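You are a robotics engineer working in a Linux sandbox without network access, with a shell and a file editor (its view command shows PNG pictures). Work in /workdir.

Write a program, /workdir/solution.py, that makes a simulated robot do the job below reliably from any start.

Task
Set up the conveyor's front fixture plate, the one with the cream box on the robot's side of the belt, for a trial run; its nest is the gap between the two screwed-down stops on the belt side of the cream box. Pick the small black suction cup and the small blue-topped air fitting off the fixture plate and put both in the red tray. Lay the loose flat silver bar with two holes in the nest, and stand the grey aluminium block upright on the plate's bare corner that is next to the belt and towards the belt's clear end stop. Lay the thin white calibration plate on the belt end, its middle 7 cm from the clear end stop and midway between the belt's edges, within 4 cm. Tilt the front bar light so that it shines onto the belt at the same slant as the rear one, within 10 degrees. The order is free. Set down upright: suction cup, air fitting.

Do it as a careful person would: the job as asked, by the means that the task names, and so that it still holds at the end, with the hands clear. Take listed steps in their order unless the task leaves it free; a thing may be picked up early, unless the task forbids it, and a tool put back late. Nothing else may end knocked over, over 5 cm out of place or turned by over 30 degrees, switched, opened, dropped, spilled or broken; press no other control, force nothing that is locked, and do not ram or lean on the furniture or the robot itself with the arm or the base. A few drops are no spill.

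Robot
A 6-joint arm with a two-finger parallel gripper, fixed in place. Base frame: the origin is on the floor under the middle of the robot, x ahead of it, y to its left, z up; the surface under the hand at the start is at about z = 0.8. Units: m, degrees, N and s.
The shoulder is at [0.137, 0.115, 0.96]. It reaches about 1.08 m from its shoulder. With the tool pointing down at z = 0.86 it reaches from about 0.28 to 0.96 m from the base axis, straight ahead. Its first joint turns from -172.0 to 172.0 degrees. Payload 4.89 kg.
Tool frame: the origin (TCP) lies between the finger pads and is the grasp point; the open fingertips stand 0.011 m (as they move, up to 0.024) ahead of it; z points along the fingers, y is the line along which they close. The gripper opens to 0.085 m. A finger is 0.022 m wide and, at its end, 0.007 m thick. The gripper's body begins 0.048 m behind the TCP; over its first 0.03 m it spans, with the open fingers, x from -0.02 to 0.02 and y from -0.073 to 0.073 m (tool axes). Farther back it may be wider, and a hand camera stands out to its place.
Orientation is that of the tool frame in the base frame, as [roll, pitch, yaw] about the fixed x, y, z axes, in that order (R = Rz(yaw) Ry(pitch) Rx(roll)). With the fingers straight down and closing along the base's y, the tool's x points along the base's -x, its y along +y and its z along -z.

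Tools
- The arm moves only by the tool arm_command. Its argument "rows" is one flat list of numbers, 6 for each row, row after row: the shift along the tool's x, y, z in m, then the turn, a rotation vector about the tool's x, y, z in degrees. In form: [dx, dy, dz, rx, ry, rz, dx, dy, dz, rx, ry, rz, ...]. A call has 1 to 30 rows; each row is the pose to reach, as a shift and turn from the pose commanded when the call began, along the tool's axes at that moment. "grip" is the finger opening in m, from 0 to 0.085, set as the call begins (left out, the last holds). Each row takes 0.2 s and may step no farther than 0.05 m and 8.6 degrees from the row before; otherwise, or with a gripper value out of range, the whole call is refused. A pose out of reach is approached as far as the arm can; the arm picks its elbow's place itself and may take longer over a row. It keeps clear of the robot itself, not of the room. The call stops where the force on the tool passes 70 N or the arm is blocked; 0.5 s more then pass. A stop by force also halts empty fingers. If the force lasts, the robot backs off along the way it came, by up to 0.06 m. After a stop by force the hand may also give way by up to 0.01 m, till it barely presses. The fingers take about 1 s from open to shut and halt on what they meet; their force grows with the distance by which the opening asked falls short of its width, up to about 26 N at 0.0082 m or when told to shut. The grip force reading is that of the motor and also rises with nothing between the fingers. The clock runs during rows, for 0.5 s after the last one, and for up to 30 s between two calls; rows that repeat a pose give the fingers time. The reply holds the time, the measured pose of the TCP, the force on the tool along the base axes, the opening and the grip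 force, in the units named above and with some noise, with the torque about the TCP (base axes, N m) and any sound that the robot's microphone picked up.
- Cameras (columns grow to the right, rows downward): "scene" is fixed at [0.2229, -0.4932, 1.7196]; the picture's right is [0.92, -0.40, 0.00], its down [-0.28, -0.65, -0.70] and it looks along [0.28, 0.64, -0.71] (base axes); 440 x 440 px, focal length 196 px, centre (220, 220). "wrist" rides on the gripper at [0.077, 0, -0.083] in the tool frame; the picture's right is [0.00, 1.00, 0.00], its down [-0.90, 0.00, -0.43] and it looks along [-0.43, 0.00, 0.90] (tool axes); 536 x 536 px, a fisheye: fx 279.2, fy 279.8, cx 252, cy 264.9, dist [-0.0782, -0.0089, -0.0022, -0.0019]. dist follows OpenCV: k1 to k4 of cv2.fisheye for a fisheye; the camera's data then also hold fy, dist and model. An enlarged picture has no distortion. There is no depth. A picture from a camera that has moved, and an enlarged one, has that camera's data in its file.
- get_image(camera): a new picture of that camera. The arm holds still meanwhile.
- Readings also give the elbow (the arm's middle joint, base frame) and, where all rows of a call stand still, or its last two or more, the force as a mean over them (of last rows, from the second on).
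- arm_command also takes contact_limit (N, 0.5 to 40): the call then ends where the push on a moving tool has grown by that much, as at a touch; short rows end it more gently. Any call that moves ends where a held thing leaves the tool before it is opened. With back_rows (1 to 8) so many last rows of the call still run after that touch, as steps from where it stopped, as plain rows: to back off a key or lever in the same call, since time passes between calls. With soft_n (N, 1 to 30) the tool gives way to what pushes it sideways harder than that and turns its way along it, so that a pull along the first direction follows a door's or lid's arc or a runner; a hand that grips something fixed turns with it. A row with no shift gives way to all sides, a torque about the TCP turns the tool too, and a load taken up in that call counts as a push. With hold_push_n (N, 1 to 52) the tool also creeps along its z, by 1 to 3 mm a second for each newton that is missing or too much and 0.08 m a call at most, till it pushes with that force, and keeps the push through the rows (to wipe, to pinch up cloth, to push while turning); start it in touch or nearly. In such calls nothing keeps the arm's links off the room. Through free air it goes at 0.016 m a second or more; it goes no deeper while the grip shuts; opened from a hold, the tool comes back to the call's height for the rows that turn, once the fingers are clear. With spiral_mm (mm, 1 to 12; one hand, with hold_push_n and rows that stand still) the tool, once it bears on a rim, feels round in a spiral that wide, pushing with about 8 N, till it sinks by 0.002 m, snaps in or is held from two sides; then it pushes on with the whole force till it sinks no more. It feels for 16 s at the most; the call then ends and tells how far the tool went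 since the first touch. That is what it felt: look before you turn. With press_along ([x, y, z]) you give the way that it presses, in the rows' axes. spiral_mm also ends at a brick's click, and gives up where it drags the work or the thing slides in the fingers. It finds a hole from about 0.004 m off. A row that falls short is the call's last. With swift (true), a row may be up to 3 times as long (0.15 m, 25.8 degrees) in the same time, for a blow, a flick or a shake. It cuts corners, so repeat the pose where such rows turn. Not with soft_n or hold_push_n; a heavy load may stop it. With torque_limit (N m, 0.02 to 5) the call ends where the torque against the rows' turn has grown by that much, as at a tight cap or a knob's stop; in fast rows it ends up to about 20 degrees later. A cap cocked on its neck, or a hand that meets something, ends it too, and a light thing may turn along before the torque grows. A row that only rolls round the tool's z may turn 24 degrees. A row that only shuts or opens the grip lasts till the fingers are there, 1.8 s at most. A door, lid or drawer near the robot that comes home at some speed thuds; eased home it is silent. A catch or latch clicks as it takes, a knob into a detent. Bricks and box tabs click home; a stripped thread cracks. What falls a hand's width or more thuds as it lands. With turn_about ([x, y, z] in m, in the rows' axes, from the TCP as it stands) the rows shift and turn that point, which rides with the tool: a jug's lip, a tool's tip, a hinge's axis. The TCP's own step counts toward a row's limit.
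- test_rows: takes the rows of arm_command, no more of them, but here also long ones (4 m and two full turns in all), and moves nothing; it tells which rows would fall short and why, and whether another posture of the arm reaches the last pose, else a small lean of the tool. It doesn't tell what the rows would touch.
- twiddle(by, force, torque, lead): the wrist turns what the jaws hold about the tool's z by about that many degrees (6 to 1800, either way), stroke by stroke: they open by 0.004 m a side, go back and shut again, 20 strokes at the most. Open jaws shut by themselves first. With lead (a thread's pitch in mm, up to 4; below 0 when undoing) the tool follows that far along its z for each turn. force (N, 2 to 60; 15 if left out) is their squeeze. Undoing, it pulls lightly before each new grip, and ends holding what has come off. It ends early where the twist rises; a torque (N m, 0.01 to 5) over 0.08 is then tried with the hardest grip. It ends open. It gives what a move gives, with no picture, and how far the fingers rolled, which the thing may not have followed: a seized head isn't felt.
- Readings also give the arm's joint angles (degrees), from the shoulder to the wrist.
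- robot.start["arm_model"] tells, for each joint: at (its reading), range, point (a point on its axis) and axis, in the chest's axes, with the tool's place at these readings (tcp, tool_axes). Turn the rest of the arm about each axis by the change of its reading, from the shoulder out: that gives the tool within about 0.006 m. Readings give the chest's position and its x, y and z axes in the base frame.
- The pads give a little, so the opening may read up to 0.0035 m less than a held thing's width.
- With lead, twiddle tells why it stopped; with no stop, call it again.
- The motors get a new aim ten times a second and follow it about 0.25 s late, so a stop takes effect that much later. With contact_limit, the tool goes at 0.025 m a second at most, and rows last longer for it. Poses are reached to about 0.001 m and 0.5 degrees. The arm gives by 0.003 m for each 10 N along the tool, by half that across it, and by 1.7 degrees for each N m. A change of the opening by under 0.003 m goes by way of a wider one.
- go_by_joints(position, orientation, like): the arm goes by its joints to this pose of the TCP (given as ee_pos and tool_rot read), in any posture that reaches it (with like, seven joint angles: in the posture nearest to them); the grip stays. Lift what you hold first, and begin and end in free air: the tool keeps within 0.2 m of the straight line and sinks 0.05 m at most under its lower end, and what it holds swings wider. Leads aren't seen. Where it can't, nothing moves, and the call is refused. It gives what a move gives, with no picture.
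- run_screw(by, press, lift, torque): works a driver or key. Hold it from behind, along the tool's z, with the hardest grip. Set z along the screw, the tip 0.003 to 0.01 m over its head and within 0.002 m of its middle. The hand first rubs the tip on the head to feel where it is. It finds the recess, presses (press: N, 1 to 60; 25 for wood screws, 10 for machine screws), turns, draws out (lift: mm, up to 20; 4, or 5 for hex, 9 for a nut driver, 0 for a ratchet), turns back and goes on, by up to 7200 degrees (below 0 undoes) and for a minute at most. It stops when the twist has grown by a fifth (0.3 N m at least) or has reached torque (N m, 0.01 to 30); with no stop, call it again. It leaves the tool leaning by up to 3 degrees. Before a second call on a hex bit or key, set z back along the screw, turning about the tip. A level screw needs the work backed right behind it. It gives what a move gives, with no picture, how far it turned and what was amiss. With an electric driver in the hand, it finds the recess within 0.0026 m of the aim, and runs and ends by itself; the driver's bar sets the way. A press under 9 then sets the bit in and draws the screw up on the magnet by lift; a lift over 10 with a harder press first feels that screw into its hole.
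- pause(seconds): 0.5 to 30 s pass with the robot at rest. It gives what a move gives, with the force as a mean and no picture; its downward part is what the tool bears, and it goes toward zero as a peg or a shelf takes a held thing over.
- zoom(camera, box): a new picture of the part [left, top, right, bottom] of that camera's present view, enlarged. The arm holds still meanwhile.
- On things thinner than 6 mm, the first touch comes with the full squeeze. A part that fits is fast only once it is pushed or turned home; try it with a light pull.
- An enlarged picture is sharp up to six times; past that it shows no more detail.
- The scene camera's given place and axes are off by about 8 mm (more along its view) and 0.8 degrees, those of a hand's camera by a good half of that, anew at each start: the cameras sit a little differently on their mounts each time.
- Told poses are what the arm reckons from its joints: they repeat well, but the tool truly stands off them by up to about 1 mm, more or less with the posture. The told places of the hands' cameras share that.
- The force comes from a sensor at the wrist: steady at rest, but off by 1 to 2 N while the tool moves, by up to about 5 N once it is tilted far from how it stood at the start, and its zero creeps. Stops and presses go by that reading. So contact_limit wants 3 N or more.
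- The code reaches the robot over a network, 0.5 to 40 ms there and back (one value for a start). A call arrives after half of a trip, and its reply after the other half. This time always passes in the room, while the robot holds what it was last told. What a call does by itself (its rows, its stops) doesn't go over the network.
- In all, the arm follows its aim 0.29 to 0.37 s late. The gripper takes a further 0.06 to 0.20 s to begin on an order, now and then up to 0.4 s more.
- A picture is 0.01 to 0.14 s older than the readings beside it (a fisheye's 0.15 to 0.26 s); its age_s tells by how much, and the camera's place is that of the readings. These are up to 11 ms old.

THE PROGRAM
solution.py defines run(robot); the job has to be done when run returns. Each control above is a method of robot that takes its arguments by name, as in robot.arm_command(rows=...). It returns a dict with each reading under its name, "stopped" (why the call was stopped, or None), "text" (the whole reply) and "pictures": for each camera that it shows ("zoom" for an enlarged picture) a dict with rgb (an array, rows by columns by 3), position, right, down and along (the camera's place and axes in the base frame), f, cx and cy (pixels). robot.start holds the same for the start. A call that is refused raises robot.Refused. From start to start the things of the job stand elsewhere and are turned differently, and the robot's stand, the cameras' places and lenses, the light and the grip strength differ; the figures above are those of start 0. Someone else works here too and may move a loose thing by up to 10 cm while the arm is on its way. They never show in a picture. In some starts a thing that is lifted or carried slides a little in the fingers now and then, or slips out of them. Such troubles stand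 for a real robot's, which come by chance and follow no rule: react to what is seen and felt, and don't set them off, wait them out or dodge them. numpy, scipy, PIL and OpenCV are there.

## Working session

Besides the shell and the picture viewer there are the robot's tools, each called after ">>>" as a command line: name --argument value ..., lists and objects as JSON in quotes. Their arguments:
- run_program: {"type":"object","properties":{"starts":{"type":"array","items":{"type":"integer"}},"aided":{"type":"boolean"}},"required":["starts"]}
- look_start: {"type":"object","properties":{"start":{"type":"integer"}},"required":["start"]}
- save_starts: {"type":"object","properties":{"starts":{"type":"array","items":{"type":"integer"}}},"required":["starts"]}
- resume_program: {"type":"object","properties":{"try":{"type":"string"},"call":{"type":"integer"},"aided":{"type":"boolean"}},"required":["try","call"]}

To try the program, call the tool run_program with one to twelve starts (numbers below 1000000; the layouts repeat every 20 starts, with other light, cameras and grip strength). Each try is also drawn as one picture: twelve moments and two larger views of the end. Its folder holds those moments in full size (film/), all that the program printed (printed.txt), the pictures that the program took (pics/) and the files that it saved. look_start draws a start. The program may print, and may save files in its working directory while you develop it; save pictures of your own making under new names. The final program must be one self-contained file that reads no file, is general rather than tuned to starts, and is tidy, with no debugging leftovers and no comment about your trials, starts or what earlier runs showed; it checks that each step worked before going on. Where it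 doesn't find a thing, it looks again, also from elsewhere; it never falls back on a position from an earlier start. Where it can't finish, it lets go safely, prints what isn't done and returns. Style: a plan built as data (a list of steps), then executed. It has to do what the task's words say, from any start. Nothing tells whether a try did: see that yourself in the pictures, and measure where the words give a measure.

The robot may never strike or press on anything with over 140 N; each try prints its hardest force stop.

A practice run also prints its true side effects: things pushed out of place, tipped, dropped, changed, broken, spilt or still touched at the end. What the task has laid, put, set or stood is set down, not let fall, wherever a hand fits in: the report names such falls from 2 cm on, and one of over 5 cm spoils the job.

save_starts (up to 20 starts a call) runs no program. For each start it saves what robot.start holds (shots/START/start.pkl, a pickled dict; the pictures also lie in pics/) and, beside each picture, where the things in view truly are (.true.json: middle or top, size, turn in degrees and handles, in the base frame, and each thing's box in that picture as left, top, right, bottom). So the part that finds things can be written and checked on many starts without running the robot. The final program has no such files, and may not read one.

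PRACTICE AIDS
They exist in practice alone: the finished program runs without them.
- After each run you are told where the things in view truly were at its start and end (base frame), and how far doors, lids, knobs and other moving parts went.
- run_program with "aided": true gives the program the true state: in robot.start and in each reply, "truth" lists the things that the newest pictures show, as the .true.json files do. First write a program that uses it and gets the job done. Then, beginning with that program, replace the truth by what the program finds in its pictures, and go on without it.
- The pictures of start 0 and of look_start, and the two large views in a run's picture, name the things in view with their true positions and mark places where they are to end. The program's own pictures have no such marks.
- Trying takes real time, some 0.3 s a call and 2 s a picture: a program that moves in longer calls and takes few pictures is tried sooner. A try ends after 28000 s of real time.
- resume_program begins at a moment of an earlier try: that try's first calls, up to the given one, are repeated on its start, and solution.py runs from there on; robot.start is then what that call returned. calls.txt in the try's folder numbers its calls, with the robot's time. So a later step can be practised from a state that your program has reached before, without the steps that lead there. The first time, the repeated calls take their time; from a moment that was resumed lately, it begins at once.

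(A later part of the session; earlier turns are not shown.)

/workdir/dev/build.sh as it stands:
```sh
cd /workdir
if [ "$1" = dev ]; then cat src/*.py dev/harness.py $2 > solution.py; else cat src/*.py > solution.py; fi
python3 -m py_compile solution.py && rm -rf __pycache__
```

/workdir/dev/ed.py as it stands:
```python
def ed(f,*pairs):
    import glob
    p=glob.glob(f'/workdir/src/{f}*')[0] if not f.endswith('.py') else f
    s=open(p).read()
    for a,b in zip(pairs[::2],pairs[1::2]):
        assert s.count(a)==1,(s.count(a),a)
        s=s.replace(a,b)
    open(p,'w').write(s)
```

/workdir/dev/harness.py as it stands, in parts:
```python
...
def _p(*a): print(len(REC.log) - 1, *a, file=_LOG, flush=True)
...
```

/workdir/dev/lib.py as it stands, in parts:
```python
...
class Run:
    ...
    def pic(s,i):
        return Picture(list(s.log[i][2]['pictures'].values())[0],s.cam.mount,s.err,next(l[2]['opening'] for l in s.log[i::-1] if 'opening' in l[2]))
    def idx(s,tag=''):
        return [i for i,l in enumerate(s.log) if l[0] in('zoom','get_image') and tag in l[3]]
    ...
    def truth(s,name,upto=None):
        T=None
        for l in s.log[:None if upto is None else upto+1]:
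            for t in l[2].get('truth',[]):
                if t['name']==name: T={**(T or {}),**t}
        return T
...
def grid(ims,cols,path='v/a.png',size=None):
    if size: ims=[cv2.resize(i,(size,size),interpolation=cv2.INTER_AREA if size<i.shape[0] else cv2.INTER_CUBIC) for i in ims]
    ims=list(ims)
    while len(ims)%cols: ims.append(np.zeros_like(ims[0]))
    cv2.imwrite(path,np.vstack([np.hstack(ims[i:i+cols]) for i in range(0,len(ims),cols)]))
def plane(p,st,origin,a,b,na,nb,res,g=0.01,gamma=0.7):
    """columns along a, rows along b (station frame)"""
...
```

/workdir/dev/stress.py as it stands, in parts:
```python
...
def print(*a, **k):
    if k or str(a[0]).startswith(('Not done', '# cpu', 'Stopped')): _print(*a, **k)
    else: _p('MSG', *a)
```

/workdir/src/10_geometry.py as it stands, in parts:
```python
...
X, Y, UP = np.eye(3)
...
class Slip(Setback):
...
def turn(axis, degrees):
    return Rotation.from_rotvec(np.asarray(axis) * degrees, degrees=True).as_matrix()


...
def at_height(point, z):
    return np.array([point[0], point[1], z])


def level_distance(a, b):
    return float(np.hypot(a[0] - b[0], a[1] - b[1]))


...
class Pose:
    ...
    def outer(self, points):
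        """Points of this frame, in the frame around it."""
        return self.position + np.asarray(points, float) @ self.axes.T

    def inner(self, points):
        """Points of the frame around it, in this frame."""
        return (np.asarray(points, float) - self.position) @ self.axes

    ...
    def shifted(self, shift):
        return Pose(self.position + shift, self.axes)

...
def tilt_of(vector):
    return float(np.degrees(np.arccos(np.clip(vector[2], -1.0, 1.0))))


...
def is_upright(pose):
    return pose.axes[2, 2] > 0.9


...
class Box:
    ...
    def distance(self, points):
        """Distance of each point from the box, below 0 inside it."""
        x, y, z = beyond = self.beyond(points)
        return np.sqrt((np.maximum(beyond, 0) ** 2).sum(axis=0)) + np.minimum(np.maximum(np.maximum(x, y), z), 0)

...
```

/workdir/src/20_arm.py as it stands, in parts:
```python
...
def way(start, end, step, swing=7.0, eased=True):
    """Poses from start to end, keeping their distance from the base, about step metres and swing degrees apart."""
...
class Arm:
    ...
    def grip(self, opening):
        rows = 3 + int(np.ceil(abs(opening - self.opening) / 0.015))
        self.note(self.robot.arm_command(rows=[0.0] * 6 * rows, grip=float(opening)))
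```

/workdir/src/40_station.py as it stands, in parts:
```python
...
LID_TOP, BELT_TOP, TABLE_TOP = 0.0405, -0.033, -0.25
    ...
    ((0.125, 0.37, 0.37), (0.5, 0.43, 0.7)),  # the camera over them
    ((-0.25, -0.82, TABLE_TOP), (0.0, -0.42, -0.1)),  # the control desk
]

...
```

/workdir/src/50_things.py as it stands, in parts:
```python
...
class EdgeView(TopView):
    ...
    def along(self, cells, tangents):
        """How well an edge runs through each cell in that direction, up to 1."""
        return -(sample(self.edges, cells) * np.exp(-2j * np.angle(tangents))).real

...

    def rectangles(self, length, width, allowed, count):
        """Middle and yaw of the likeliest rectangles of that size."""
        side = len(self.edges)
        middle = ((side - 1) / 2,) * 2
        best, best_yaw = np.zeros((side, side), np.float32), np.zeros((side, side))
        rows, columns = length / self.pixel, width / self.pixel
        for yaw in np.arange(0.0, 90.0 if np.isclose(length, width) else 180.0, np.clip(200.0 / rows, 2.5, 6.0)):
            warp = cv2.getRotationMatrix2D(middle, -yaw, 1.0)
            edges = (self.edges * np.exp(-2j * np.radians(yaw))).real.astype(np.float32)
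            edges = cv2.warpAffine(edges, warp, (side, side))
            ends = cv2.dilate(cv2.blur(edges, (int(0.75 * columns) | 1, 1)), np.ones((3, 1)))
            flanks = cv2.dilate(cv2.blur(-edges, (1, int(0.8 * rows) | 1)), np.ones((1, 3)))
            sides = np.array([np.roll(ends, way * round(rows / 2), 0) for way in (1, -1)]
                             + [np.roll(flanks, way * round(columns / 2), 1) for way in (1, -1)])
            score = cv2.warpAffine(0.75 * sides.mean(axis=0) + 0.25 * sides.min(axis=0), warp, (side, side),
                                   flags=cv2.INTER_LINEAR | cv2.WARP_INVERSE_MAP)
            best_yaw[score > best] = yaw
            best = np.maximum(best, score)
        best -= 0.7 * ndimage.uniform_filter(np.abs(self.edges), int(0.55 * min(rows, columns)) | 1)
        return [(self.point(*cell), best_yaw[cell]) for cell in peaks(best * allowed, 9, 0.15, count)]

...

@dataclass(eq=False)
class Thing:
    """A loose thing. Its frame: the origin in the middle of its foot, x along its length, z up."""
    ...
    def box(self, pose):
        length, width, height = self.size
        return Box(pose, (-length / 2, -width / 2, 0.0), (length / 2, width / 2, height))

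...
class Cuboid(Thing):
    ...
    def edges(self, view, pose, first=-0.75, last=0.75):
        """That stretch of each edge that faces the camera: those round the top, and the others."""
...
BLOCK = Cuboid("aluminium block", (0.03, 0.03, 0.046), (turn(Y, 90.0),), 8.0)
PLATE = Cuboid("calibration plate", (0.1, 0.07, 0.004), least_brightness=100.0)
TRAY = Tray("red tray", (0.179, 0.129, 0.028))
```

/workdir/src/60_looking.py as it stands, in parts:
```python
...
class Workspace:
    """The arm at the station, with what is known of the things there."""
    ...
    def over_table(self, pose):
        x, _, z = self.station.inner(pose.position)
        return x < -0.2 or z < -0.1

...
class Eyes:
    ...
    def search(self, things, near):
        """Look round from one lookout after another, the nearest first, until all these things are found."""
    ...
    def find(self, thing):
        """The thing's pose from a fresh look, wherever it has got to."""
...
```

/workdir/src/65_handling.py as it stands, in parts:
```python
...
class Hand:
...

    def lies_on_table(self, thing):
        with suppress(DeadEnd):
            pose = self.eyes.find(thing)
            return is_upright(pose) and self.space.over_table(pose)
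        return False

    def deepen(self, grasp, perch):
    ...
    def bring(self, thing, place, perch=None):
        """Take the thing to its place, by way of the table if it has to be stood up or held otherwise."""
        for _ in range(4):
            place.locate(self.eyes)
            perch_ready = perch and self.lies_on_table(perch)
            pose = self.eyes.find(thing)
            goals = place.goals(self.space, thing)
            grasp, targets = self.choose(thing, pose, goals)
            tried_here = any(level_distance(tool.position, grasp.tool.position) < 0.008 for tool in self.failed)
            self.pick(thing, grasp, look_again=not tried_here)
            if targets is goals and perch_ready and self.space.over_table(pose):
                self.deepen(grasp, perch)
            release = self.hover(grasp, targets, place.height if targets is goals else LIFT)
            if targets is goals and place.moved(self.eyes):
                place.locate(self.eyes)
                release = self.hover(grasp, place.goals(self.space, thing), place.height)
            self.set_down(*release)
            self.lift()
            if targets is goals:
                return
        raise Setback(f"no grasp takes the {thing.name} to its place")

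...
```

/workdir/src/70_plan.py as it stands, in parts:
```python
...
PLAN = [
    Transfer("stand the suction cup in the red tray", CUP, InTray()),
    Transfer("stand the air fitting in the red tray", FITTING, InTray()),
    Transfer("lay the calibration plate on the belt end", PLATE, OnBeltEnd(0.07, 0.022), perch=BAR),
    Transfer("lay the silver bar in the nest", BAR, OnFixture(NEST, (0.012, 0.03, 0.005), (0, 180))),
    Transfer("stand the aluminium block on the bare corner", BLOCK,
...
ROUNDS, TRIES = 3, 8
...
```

View /workdir/v/a.png

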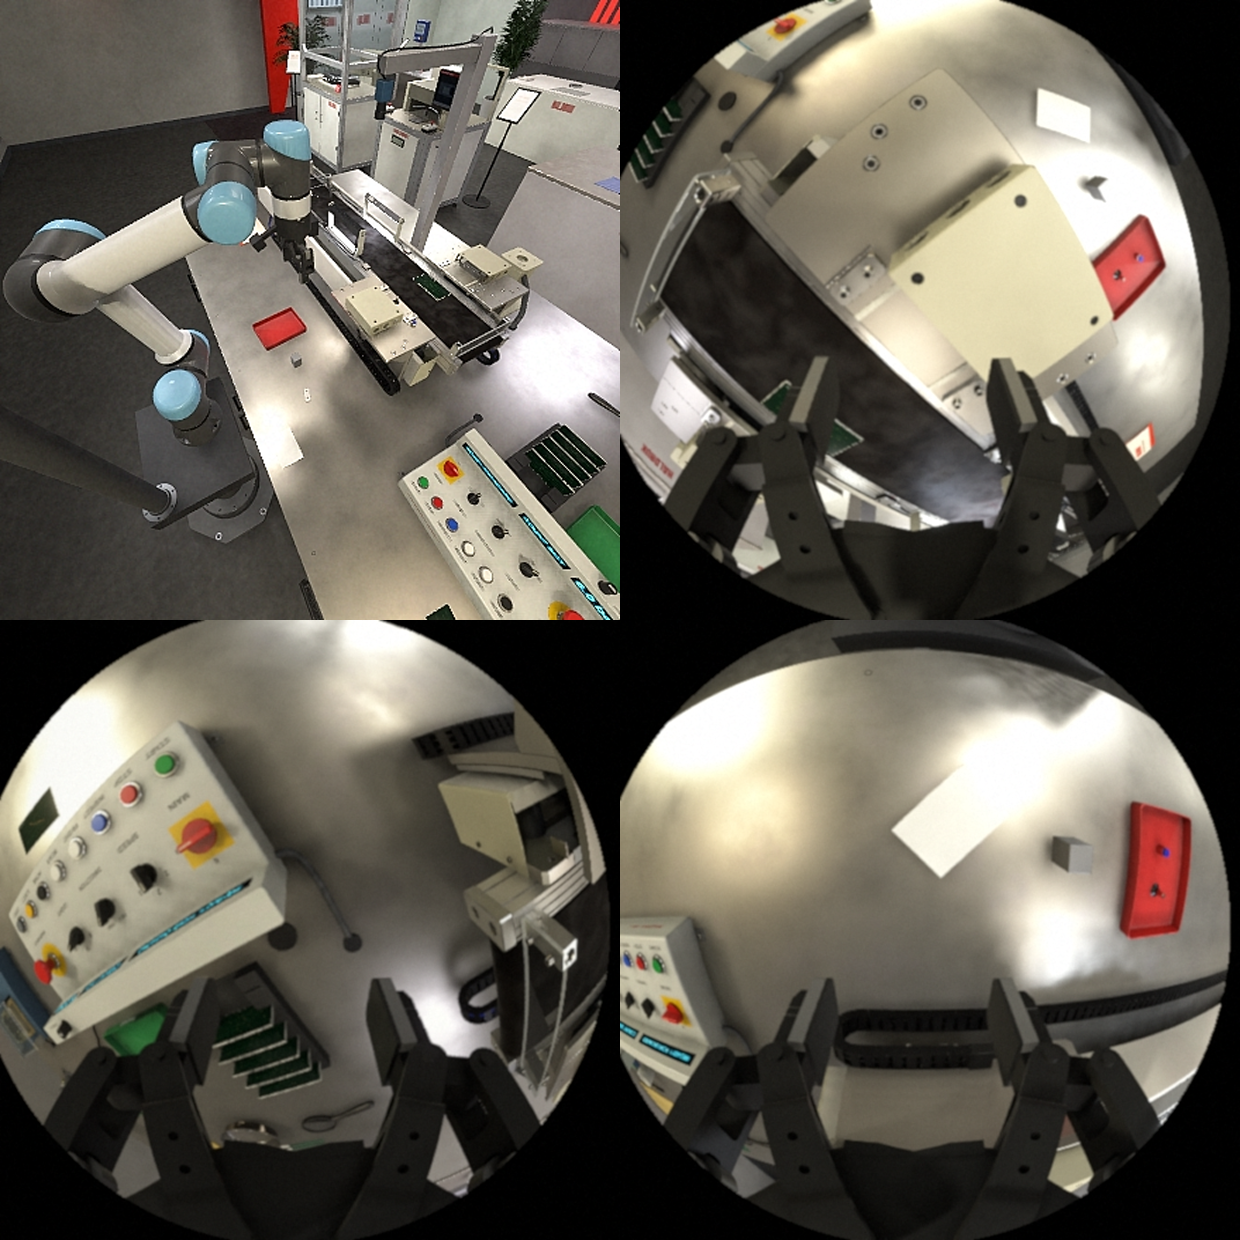

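```bash
cd /workdir && cat src/30_camera.py; cat > /tmp/a.py <<'E'
exec(open('dev/lib.py').read())
r=Run('runs/020_start63')
ims=[]
for i in (437,444,434):
    p=r.pic(i)
    ims.append(plane(p,r.st,(-0.35,-0.15,-0.25),X,-Y,620,420,0.001,0.025))
for i in (437,444,434):
    p=r.pic(i)
    ims.append(plane(p,r.st,(-0.35,-0.15,-0.09),X,-Y,620,420,0.001,0.025))
grid([ims[0],ims[3],ims[2],ims[5]],2)
E
python3 /tmp/a.py
```

```text
# ---------------------------------------------------------------- the hand camera

FREE_VIEW, VIEW_BETWEEN_FINGERS = 30.0, 46.0  # degrees from the tool's z up to which the gripper hides nothing


class Picture:
    """A picture with its camera, set right by the known error of the camera's mount."""

    def __init__(self, data, mount, error, opening=0.0):
        self.data, self.opening = data, opening
        self.rgb = np.asarray(data["rgb"], np.float32)
        self.told = Pose(np.array(data["position"], float), np.c_[data["right"], data["down"], data["along"]])
        self.tool = self.told @ mount.inverse()
        self.correct(error)

    def correct(self, error):
        self.camera = self.told @ Pose(error[:3], turn(error[3:], 1.0))

    def project(self, points):
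        x, y, z = np.moveaxis(self.camera.inner(points), -1, 0)
        if self.data.get("model") == "fisheye":
            radius = np.hypot(x, y) + 1e-12
            angle = np.minimum(np.arctan2(radius, z), 1.4)
            gain = angle * np.polyval([*self.data["dist"][::-1], 1.0], angle ** 2) / radius
        else:
            gain = 1.0 / np.maximum(z, 1e-3)
        return np.stack([self.data["f"] * x * gain + self.data["cx"],
                         self.data.get("fy", self.data["f"]) * y * gain + self.data["cy"]], axis=-1)

    def shows(self, points):
        """Which points lie inside the picture and clear of the gripper."""
        pixels = self.project(points)
        rays = unit(np.asarray(points) - self.camera.position)
        x, y, z = np.moveaxis(rays @ self.tool.axes, -1, 0)
        free = np.where(np.abs(y) < 4.4 * self.opening * z, VIEW_BETWEEN_FINGERS, FREE_VIEW)
        inside = ((pixels > 1) & (pixels < np.array(self.rgb.shape[1::-1]) - 1)).all(axis=-1)
        return inside & (np.degrees(np.arctan2(-x, z)) < free) & (rays @ self.camera.axes[:, 2] > 0.5)

    def colours(self, points, blur=0.0):
        pixels = (self.project(points) - 0.5).astype(np.float32)
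        table = pixels.reshape(-1, pixels.shape[-2], 2)
        rgb = cv2.GaussianBlur(self.rgb, (0, 0), blur) if blur > 0.5 else self.rgb
        colours = cv2.remap(rgb, table, None, cv2.INTER_LINEAR, borderMode=cv2.BORDER_REPLICATE)
        return colours.reshape(*pixels.shape[:-1], 3)


class TopView:
    """A picture redrawn on a level square about a point: rows run along x, columns along y."""

    def __init__(self, picture, centre, half, pixel):
        ticks = np.arange(-round(half / pixel), round(half / pixel) + 1) * pixel
        self.pixel, self.eye = pixel, picture.camera.position
        self.points = centre + ticks[:, None, None] * X + ticks[None, :, None] * Y
        self.rgb = picture.colours(self.points, 0.4 * pixel * picture.data["f"] / np.linalg.norm(centre - self.eye))
        self.seen = picture.shows(self.points)

    def point(self, row, column):
        return self.points[0, 0] + self.pixel * np.array([row, column, 0.0])

    def along_rays(self, points, z):
        """Where the rays through these points meet that height."""
        rays = points - self.eye
        return self.eye + rays * ((z - self.eye[2]) / rays[..., 2:])

    def cells(self, points):
        """Where points of any height show, as complex numbers: row + i column."""
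        return (self.along_rays(points, self.points[0, 0, 2]) - self.points[0, 0]) @ [1, 1j, 0] / self.pixel

    def disc(self, diameter):
        size = int(diameter / self.pixel) | 1
        return cv2.getStructuringElement(cv2.MORPH_ELLIPSE, (size, size))

    def patches(self, mask):
        """Middle, area and outline (level coordinates) of each patch of a mask."""
        outlines = cv2.findContours((mask & self.seen).astype(np.uint8), cv2.RETR_EXTERNAL, cv2.CHAIN_APPROX_NONE)[0]
        for outline in outlines:
            moments = cv2.moments(outline)
            if moments["m00"] > 0:
                middle = self.point(moments["m01"] / moments["m00"], moments["m10"] / moments["m00"])
                area = (moments["m00"] + len(outline) / 2) * self.pixel ** 2
                yield middle, area, self.points[outline[:, 0, 1], outline[:, 0, 0], :2]


class Camera:
    def __init__(self, robot, arm):
        self.robot, self.arm = robot, arm
        self.lens = robot.start["pictures"]["wrist"]
        self.error = np.zeros(6)
        self.mount = arm.pose.inverse() @ Picture(self.lens, Pose(np.zeros(3)), self.error).told

    def stand(self, target, height, axes, ahead=0.0, aside=0.0):
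        """The tool pose with the camera that high over the target, which shows so many degrees from the tool's z."""
        ray = axes @ [-np.tan(np.radians(ahead)), np.tan(np.radians(aside)), 1.0]
        return Pose(target + ray * height / ray[2] - axes @ self.mount.position, axes)

    def wide(self):
        reply = self.robot.get_image(camera="wrist")
        return Picture(reply["pictures"]["wrist"], self.mount, self.error, self.arm.opening)

    def close_up(self, centre, radius):
        """An enlarged picture of a ball about a point."""
        view = Picture(self.lens, self.mount, self.error)
        view.told = self.arm.pose @ self.mount
        view.correct(self.error)
        size = min(view.rgb.shape[:2])
        half = self.lens["f"] * radius / np.linalg.norm(centre - view.camera.position)
        half = int(np.clip(half, size / 12, size / 4))
        column, row = np.clip(view.project(centre), half, size - half).astype(int).tolist()
        reply = self.robot.zoom(camera="wrist", box=[column - half, row - half, column + half, row + half])
        return Picture(reply["pictures"]["zoom"], self.mount, self.error, self.arm.opening)
```

View /workdir/v/a.png

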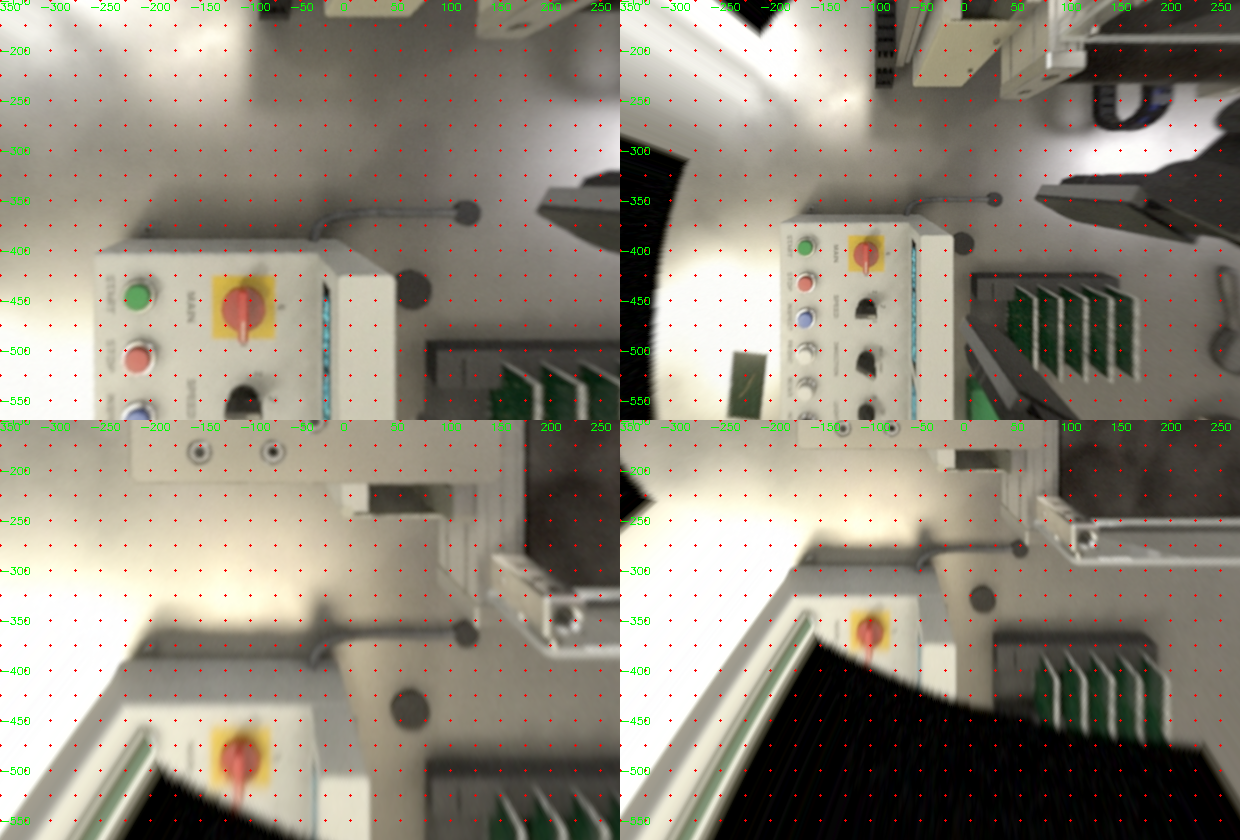

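```bash
cd /workdir && cat > /tmp/e.py <<'E'
exec(open('dev/ed.py').read())
ed('40', '''    ((-0.25, -0.82, TABLE_TOP), (0.0, -0.42, -0.1)),  # the control desk
''', '''    ((-0.25, -1.2, TABLE_TOP), (0.0, -0.38, -0.08)),  # the control desk and the rack of boards behind it
    ((0.0, -1.2, TABLE_TOP), (0.8, -0.42, -0.08)),
''')
ed('50', '''@dataclass(eq=False)
class RoundThing(Thing):''', '''class Sheet(Cuboid):
    """A thin, broad thing. It may lie askew on something low, and is then taken as if it lay flat below."""

    def fit(self, views, pose):
        score, flat = super().fit(views, pose)
        askew = flat
        for reach in (0.01, 0.004, 0.002):
            askew = self.snapped(views, askew, reach)
        heights = askew.outer(self.points)[:, 2] - flat.position[2]
        askew_score = float(np.mean([self.score(view, askew) for view in views])) - 0.08
        if askew_score < score or heights.min() < -0.006 or heights.max() > 0.05:
            return score, flat
        return askew_score, Pose(at_height(askew.position, flat.position[2]), turn(UP, askew.yaw))

    def snapped(self, views, pose, reach):
        """The pose, free in height and tilt, that lays its rim on the strongest edges within that reach."""
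        stretches = np.reshape(self.edges(views[0], pose)[0], (-1, 6, 3))
        middles = pose.inner(stretches.mean(axis=1))
        marks = [view.nearest_edges(stretches, reach) for view in views]

        def moved(step):
            return pose @ Pose(0.001 * step[:3], turn(step[3:], 1.0))

        def misses(step):
            rim = moved(step).outer(middles)
            return np.concatenate([0.1 * step] + [((view.cells(rim) - cells) / tangents).imag
                                                  for view, (cells, tangents) in zip(views, marks)])

        return moved(least_squares(misses, np.zeros(6), loss="soft_l1", f_scale=0.7, ftol=0.01).x)


@dataclass(eq=False)
class RoundThing(Thing):''',
'''    def rectangles(self, length''', '''    def nearest_edges(self, stretches, reach):
        """For each straight stretch (a row of points) a cell on the best edge beside it, and its direction."""
        cells, shares = self.cells(stretches), np.linspace(-1.0, 1.0, 41)[:, None]
        tangents = np.exp(1j * np.angle(cells[:, -1:] - cells[:, :1]))
        across = 1j * tangents * reach / self.pixel
        worth = self.along(cells + shares[..., None] * across, tangents).mean(axis=-1) - 0.15 * np.abs(shares)
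        return (cells + shares[worth.argmax(axis=0)] * across).mean(axis=1), tangents[:, 0]

    def rectangles(self, length''',
'PLATE = Cuboid(', 'PLATE = Sheet(')
ed('65', '''            perch_ready = perch and self.lies_on_table(perch)
            pose = self.eyes.find(thing)
''', '''            pose = self.eyes.find(thing)
            perch_ready = perch and self.space.over_table(pose) and self.can_perch(thing, perch)
''', '''            if targets is goals and perch_ready and self.space.over_table(pose):''', '''            if targets is goals and perch_ready:''',
'''    def lies_on_table(self, thing):
        with suppress(DeadEnd):
            pose = self.eyes.find(thing)
            return is_upright(pose) and self.space.over_table(pose)
        return False
''', '''    def can_perch(self, thing, perch):
        """Whether the perch lies flat on the table, and the thing is not on it yet."""
        places = self.space.places
        if perch in places and thing.box(places[thing]).distance(places[perch].outer(perch.points)).min() > 0:
            with suppress(DeadEnd):
                return is_upright(self.eyes.find(perch)) and self.space.over_table(places[perch])
        return False
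''')
E
python3 /tmp/e.py; cat > /tmp/a.py <<'E'
exec(open('dev/lib.py').read())
import time,re
for d in ('runs/020_start63','runs/020_start59','runs/016_start59','runs/016_start63'):
  r=Run(d)
  for l in [l for l in open(d+'/dev.txt') if 'inspect calib' in l][:9]:
    i=int(l.split()[0]); n=l.split('[')[1].count(',')+2
    foot=np.array([float(x) for x in l.split('[')[2].split(']')[0].split()]); yaw=float(re.search(r'yaw (\S+)',l)[1])
    ii=[k for k in r.idx('inspect') if k<=i][-n:][:2]
    views=[PLATE.view(r.pic(k),foot,0.015) for k in ii]; t=time.time(); p0=Pose(foot,turn(UP,yaw))
    s0,p1=Cuboid.fit(PLATE,views,p0); t1=time.time(); s,p=PLATE.fit(views,p0); t2=time.time()
    a=p1
    for reach in (.01,.004,.002): a=PLATE.snapped(views,a,reach)
    T=r.truth('dotted calibration plate',i)
    print(d[-7:],i,round(s0,2),round(s,2),'dz %.1f tilt %.1f'%((a.position[2]-foot[2])*1000,tilt_of(a.axes[:,2])),'err',((p.position-T['centre'])*1000).round(1),T['tilt'],round(t1-t,2),round(t2-t1,2))
E
python3 /tmp/a.py
```

```text
start63 45 0.93 0.93 dz -0.3 tilt 0.7 err [-0.8  0.5 -1.7] 0 0.02 0.04
start63 137 0.91 0.91 dz -0.4 tilt 0.5 err [-0.5  0.7 -1.7] 0 0.02 0.03
start63 259 0.32 0.83 dz 7.1 tilt 3.0 err [-1.1  0.2 -9.7] 0 0.02 0.03
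start63 270 0.37 0.81 dz 5.9 tilt 6.6 err [-1.3  0.2 -9.7] 0 0.02 0.03
start63 277 0.32 0.79 dz 5.9 tilt 7.3 err [-1.4  0.3 -9.7] 0 0.02 0.03
start63 287 0.24 0.84 dz 6.4 tilt 3.8 err [-1.1  0.4 -9.7] 0 0.02 0.03
start63 294 0.25 0.8 dz 5.9 tilt 7.4 err [-1.4  0.2 -9.7] 0 0.03 0.04
start63 308 0.0 0.0 dz -0.2 tilt 7.2 err [ 338.  -433.2   -9.7] 0 0.04 0.06
start63 318 0.3 0.3 dz 4.8 tilt 13.2 err [338.2  41.9 240.3] 0 0.03 0.04
start59 46 0.9 0.9 dz -1.5 tilt 0.6 err [-0.   0.5 -2.3] 0 0.02 0.03
start59 127 0.92 0.92 dz -0.4 tilt 0.6 err [-0.1  0.7 -2.3] 0 0.02 0.03
start59 157 0.95 0.95 dz -0.8 tilt 0.7 err [ 0.4  0.5 -2.3] 0 0.02 0.03
start59 272 0.94 0.94 dz -0.1 tilt 0.2 err [ 0.2  0.6 -2.3] 0 0.03 0.03
start59 46 0.9 0.9 dz -1.0 tilt 0.6 err [-0.   0.4 -2.3] 0 0.02 0.03
start59 149 0.93 0.93 dz -1.3 tilt 0.4 err [-0.2  0.6 -2.3] 0 0.02 0.03
start59 167 0.91 0.91 dz -1.0 tilt 0.3 err [-0.1  0.1 -2.3] 0 0.02 0.03
start59 185 0.87 0.87 dz -0.2 tilt 0.6 err [-0.2  0.6 -2.3] 0 0.02 0.03
start59 203 0.93 0.93 dz -1.1 tilt 0.3 err [ 0.   0.9 -2.3] 0 0.02 0.03
start59 224 -0.07 -0.07 dz -0.6 tilt 2.6 err [-151.2 -132.9   -7.3] 5 0.02 0.03
start59 250 0.25 0.25 dz 1.4 tilt 4.5 err [-146.1  342.1  250.7] 5 0.03 0.04
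start59 258 0.15 0.27 dz -4.7 tilt 1.8 err [156.9 214.7 283.2] 5 0.04 0.05
start59 262 0.05 0.05 dz -6.0 tilt 2.4 err [149.6 221.8 283.2] 5 0.04 0.05
start63 45 0.92 0.92 dz -0.8 tilt 0.7 err [-0.5  0.9 -1.8] 0 0.02 0.03
start63 147 0.91 0.91 dz -0.4 tilt 0.5 err [-0.7  0.7 -1.8] 0 0.02 0.03
start63 168 0.0 0.0 dz 0.9 tilt 3.9 err [  28.4 -327.1 -251.8] 0 0.03 0.03
start63 181 0.99 0.99 dz -0.9 tilt 0.5 err [-1.4 -0.1 -1.8] 0 0.02 0.03
start63 200 0.87 0.87 dz -0.4 tilt 1.3 err [-1.6 -0.3 -1.8] 180 0.02 0.03
start63 218 0.87 0.87 dz -0.4 tilt 1.1 err [-1.7  0.2 -1.8] 180 0.02 0.03
start63 298 0.88 0.88 dz -0.3 tilt 0.7 err [-1.9  0.1 -1.8] 180 0.02 0.03
```

```bash
cd /workdir && cat dev/stress.py; cat dev/drops.py; cat dev/brief.sh
```

```text
# ======== dev stress: lets things fall on the way
_rng = None; _drops = {}
_follow = Arm.follow; _init = Workspace.__init__
def _ws(self, robot):
    global _SP, _rng
    _init(self, robot); _SP = self; _rng = np.random.default_rng(int(robot.start['pictures']['wrist']['rgb'].astype(float).sum()))
Workspace.__init__ = _ws
def _dropping(self, poses, **o):
    t = _SP.held
    if t and not o and len(poses) > 12 and _drops.get(t, 0) < 3 and _rng.random() < (1, 0.9, 0.7)[_drops.get(t, 0)]:
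        _drops[t] = _drops.get(t, 0) + 1
        k = int(_rng.integers(0, len(poses) - 3))
        if k: _follow(self, poses[:k])
        at = _SP.station.inner(self.pose.position)
        _follow(self, poses[k:k + 6], grip=min(0.085, self.opening + 0.03)); self.grip(0.0)
        _p('DROP', t.name, at)
        raise Slip(poses[min(k + 1, len(poses) - 1)].position)
    return _follow(self, poses, **o)
Arm.follow = _dropping
PLAN.pop(); ROUNDS = 1; TRIES = 8
_print = print
def print(*a, **k):
    if k or str(a[0]).startswith(('Not done', '# cpu', 'Stopped')): _print(*a, **k)
    else: _p('MSG', *a)
import pickle,re,sys,numpy as np
np.set_printoptions(precision=3,suppress=True)
N={'suction cup':'spare suction cup','air fitting':'push-in air fitting','silver bar':'spare stop block','aluminium block':'aluminium sample block','calibration plate':'dotted calibration plate'}
for d in sys.argv[1:]:
    log=pickle.load(open(d+'/log.pkl','rb')); o=pickle.load(open(d+'/cal.pkl','rb'))[0]; print('==',d)
    for l in open(d+'/dev.txt'):
        m=re.match(r'(\d+) DROP ([a-z ]+) \[(.*)\]',l)
        if m:
            i=int(m[1]); T=next(((j,t) for j in range(i+1,len(log)) for t in log[j][2].get('truth',[]) if t['name']==N[m[2]]),None)
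            print(i,m[2].split()[1],(np.array(m[3].split(),float)*1000).astype(int),'->',T and (T[0],((T[1]['centre']-o)*1000).astype(int).tolist(),T[1]['tilt']))
        elif ' MSG' in l and 'slipped' not in l or 'STOP' in l: print('  ',re.sub(r'To [a-z ]*: ','',l.strip())[:90])
# brief event list of runs
for d in "$@"; do echo "== $d"; grep -E "DROP|MSG|STOP|NONE|tipped|upright|lying|reach|moved.*True|tilt [0-9]{2,3}$" $d/dev.txt | grep -v -E "wide|slipped out" | sed -e 's/aluminium //;s/suction //;s/calibration //;s/silver //;s/air //;s/inspect/i/;s/To [a-z ]*: //' | cut -c1-${W:-150}; done
```

```bash
cd /workdir && cat > dev/platedrop.py <<'E'

# ======== dev stress: lets the plate fall by the bar and on the crossing
_rng = None; _n = [0, 0]
_follow = Arm.follow; _init = Workspace.__init__
def _ws(self, robot):
    global _SP, _rng
    _init(self, robot); _SP = self; _rng = np.random.default_rng(int(robot.start['pictures']['wrist']['rgb'].astype(float).sum()))
Workspace.__init__ = _ws
def _dropping(self, poses, **o):
    if _SP.held is PLATE and not o and level_distance(poses[0].position, poses[-1].position) > 0.04:
        xs = np.array([_SP.station.inner(p.position)[0] for p in poses])
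        if xs[-1] < -0.2 and _n[0] < 2:
            _n[0] += 1; _follow(self, poses)
            _follow(self, way(self.pose, self.pose.shifted(turn(UP, _rng.uniform(0, 360)) @ X * _rng.uniform(0.02, 0.045)), 0.02))
            self.grip(0.085); _p('DROP', PLATE.name, _SP.station.inner(self.pose.position))
            raise Slip(self.pose.position)
        ks = np.flatnonzero((xs > -0.22) & (xs < 0.06))
        if xs[-1] > 0.1 and _n[1] < 3 and len(ks):
            _n[1] += 1; k = int(_rng.choice(ks))
            _follow(self, poses[:k + 1]); at = _SP.station.inner(self.pose.position)
            _follow(self, poses[k + 1:k + 4], grip=0.085); _p('DROP', PLATE.name, at)
            raise Slip(poses[k].position)
    return _follow(self, poses, **o)
Arm.follow = _dropping
PLAN[:] = PLAN[2:3]; ROUNDS = 1; TRIES = 8
_print = print
def print(*a, **k):
    if k or str(a[0]).startswith(('Not done', '# cpu', 'Stopped')): _print(*a, **k)
    else: _p('MSG', *a)
E
sh dev/build.sh dev dev/platedrop.py
```

```text
(no output)
```

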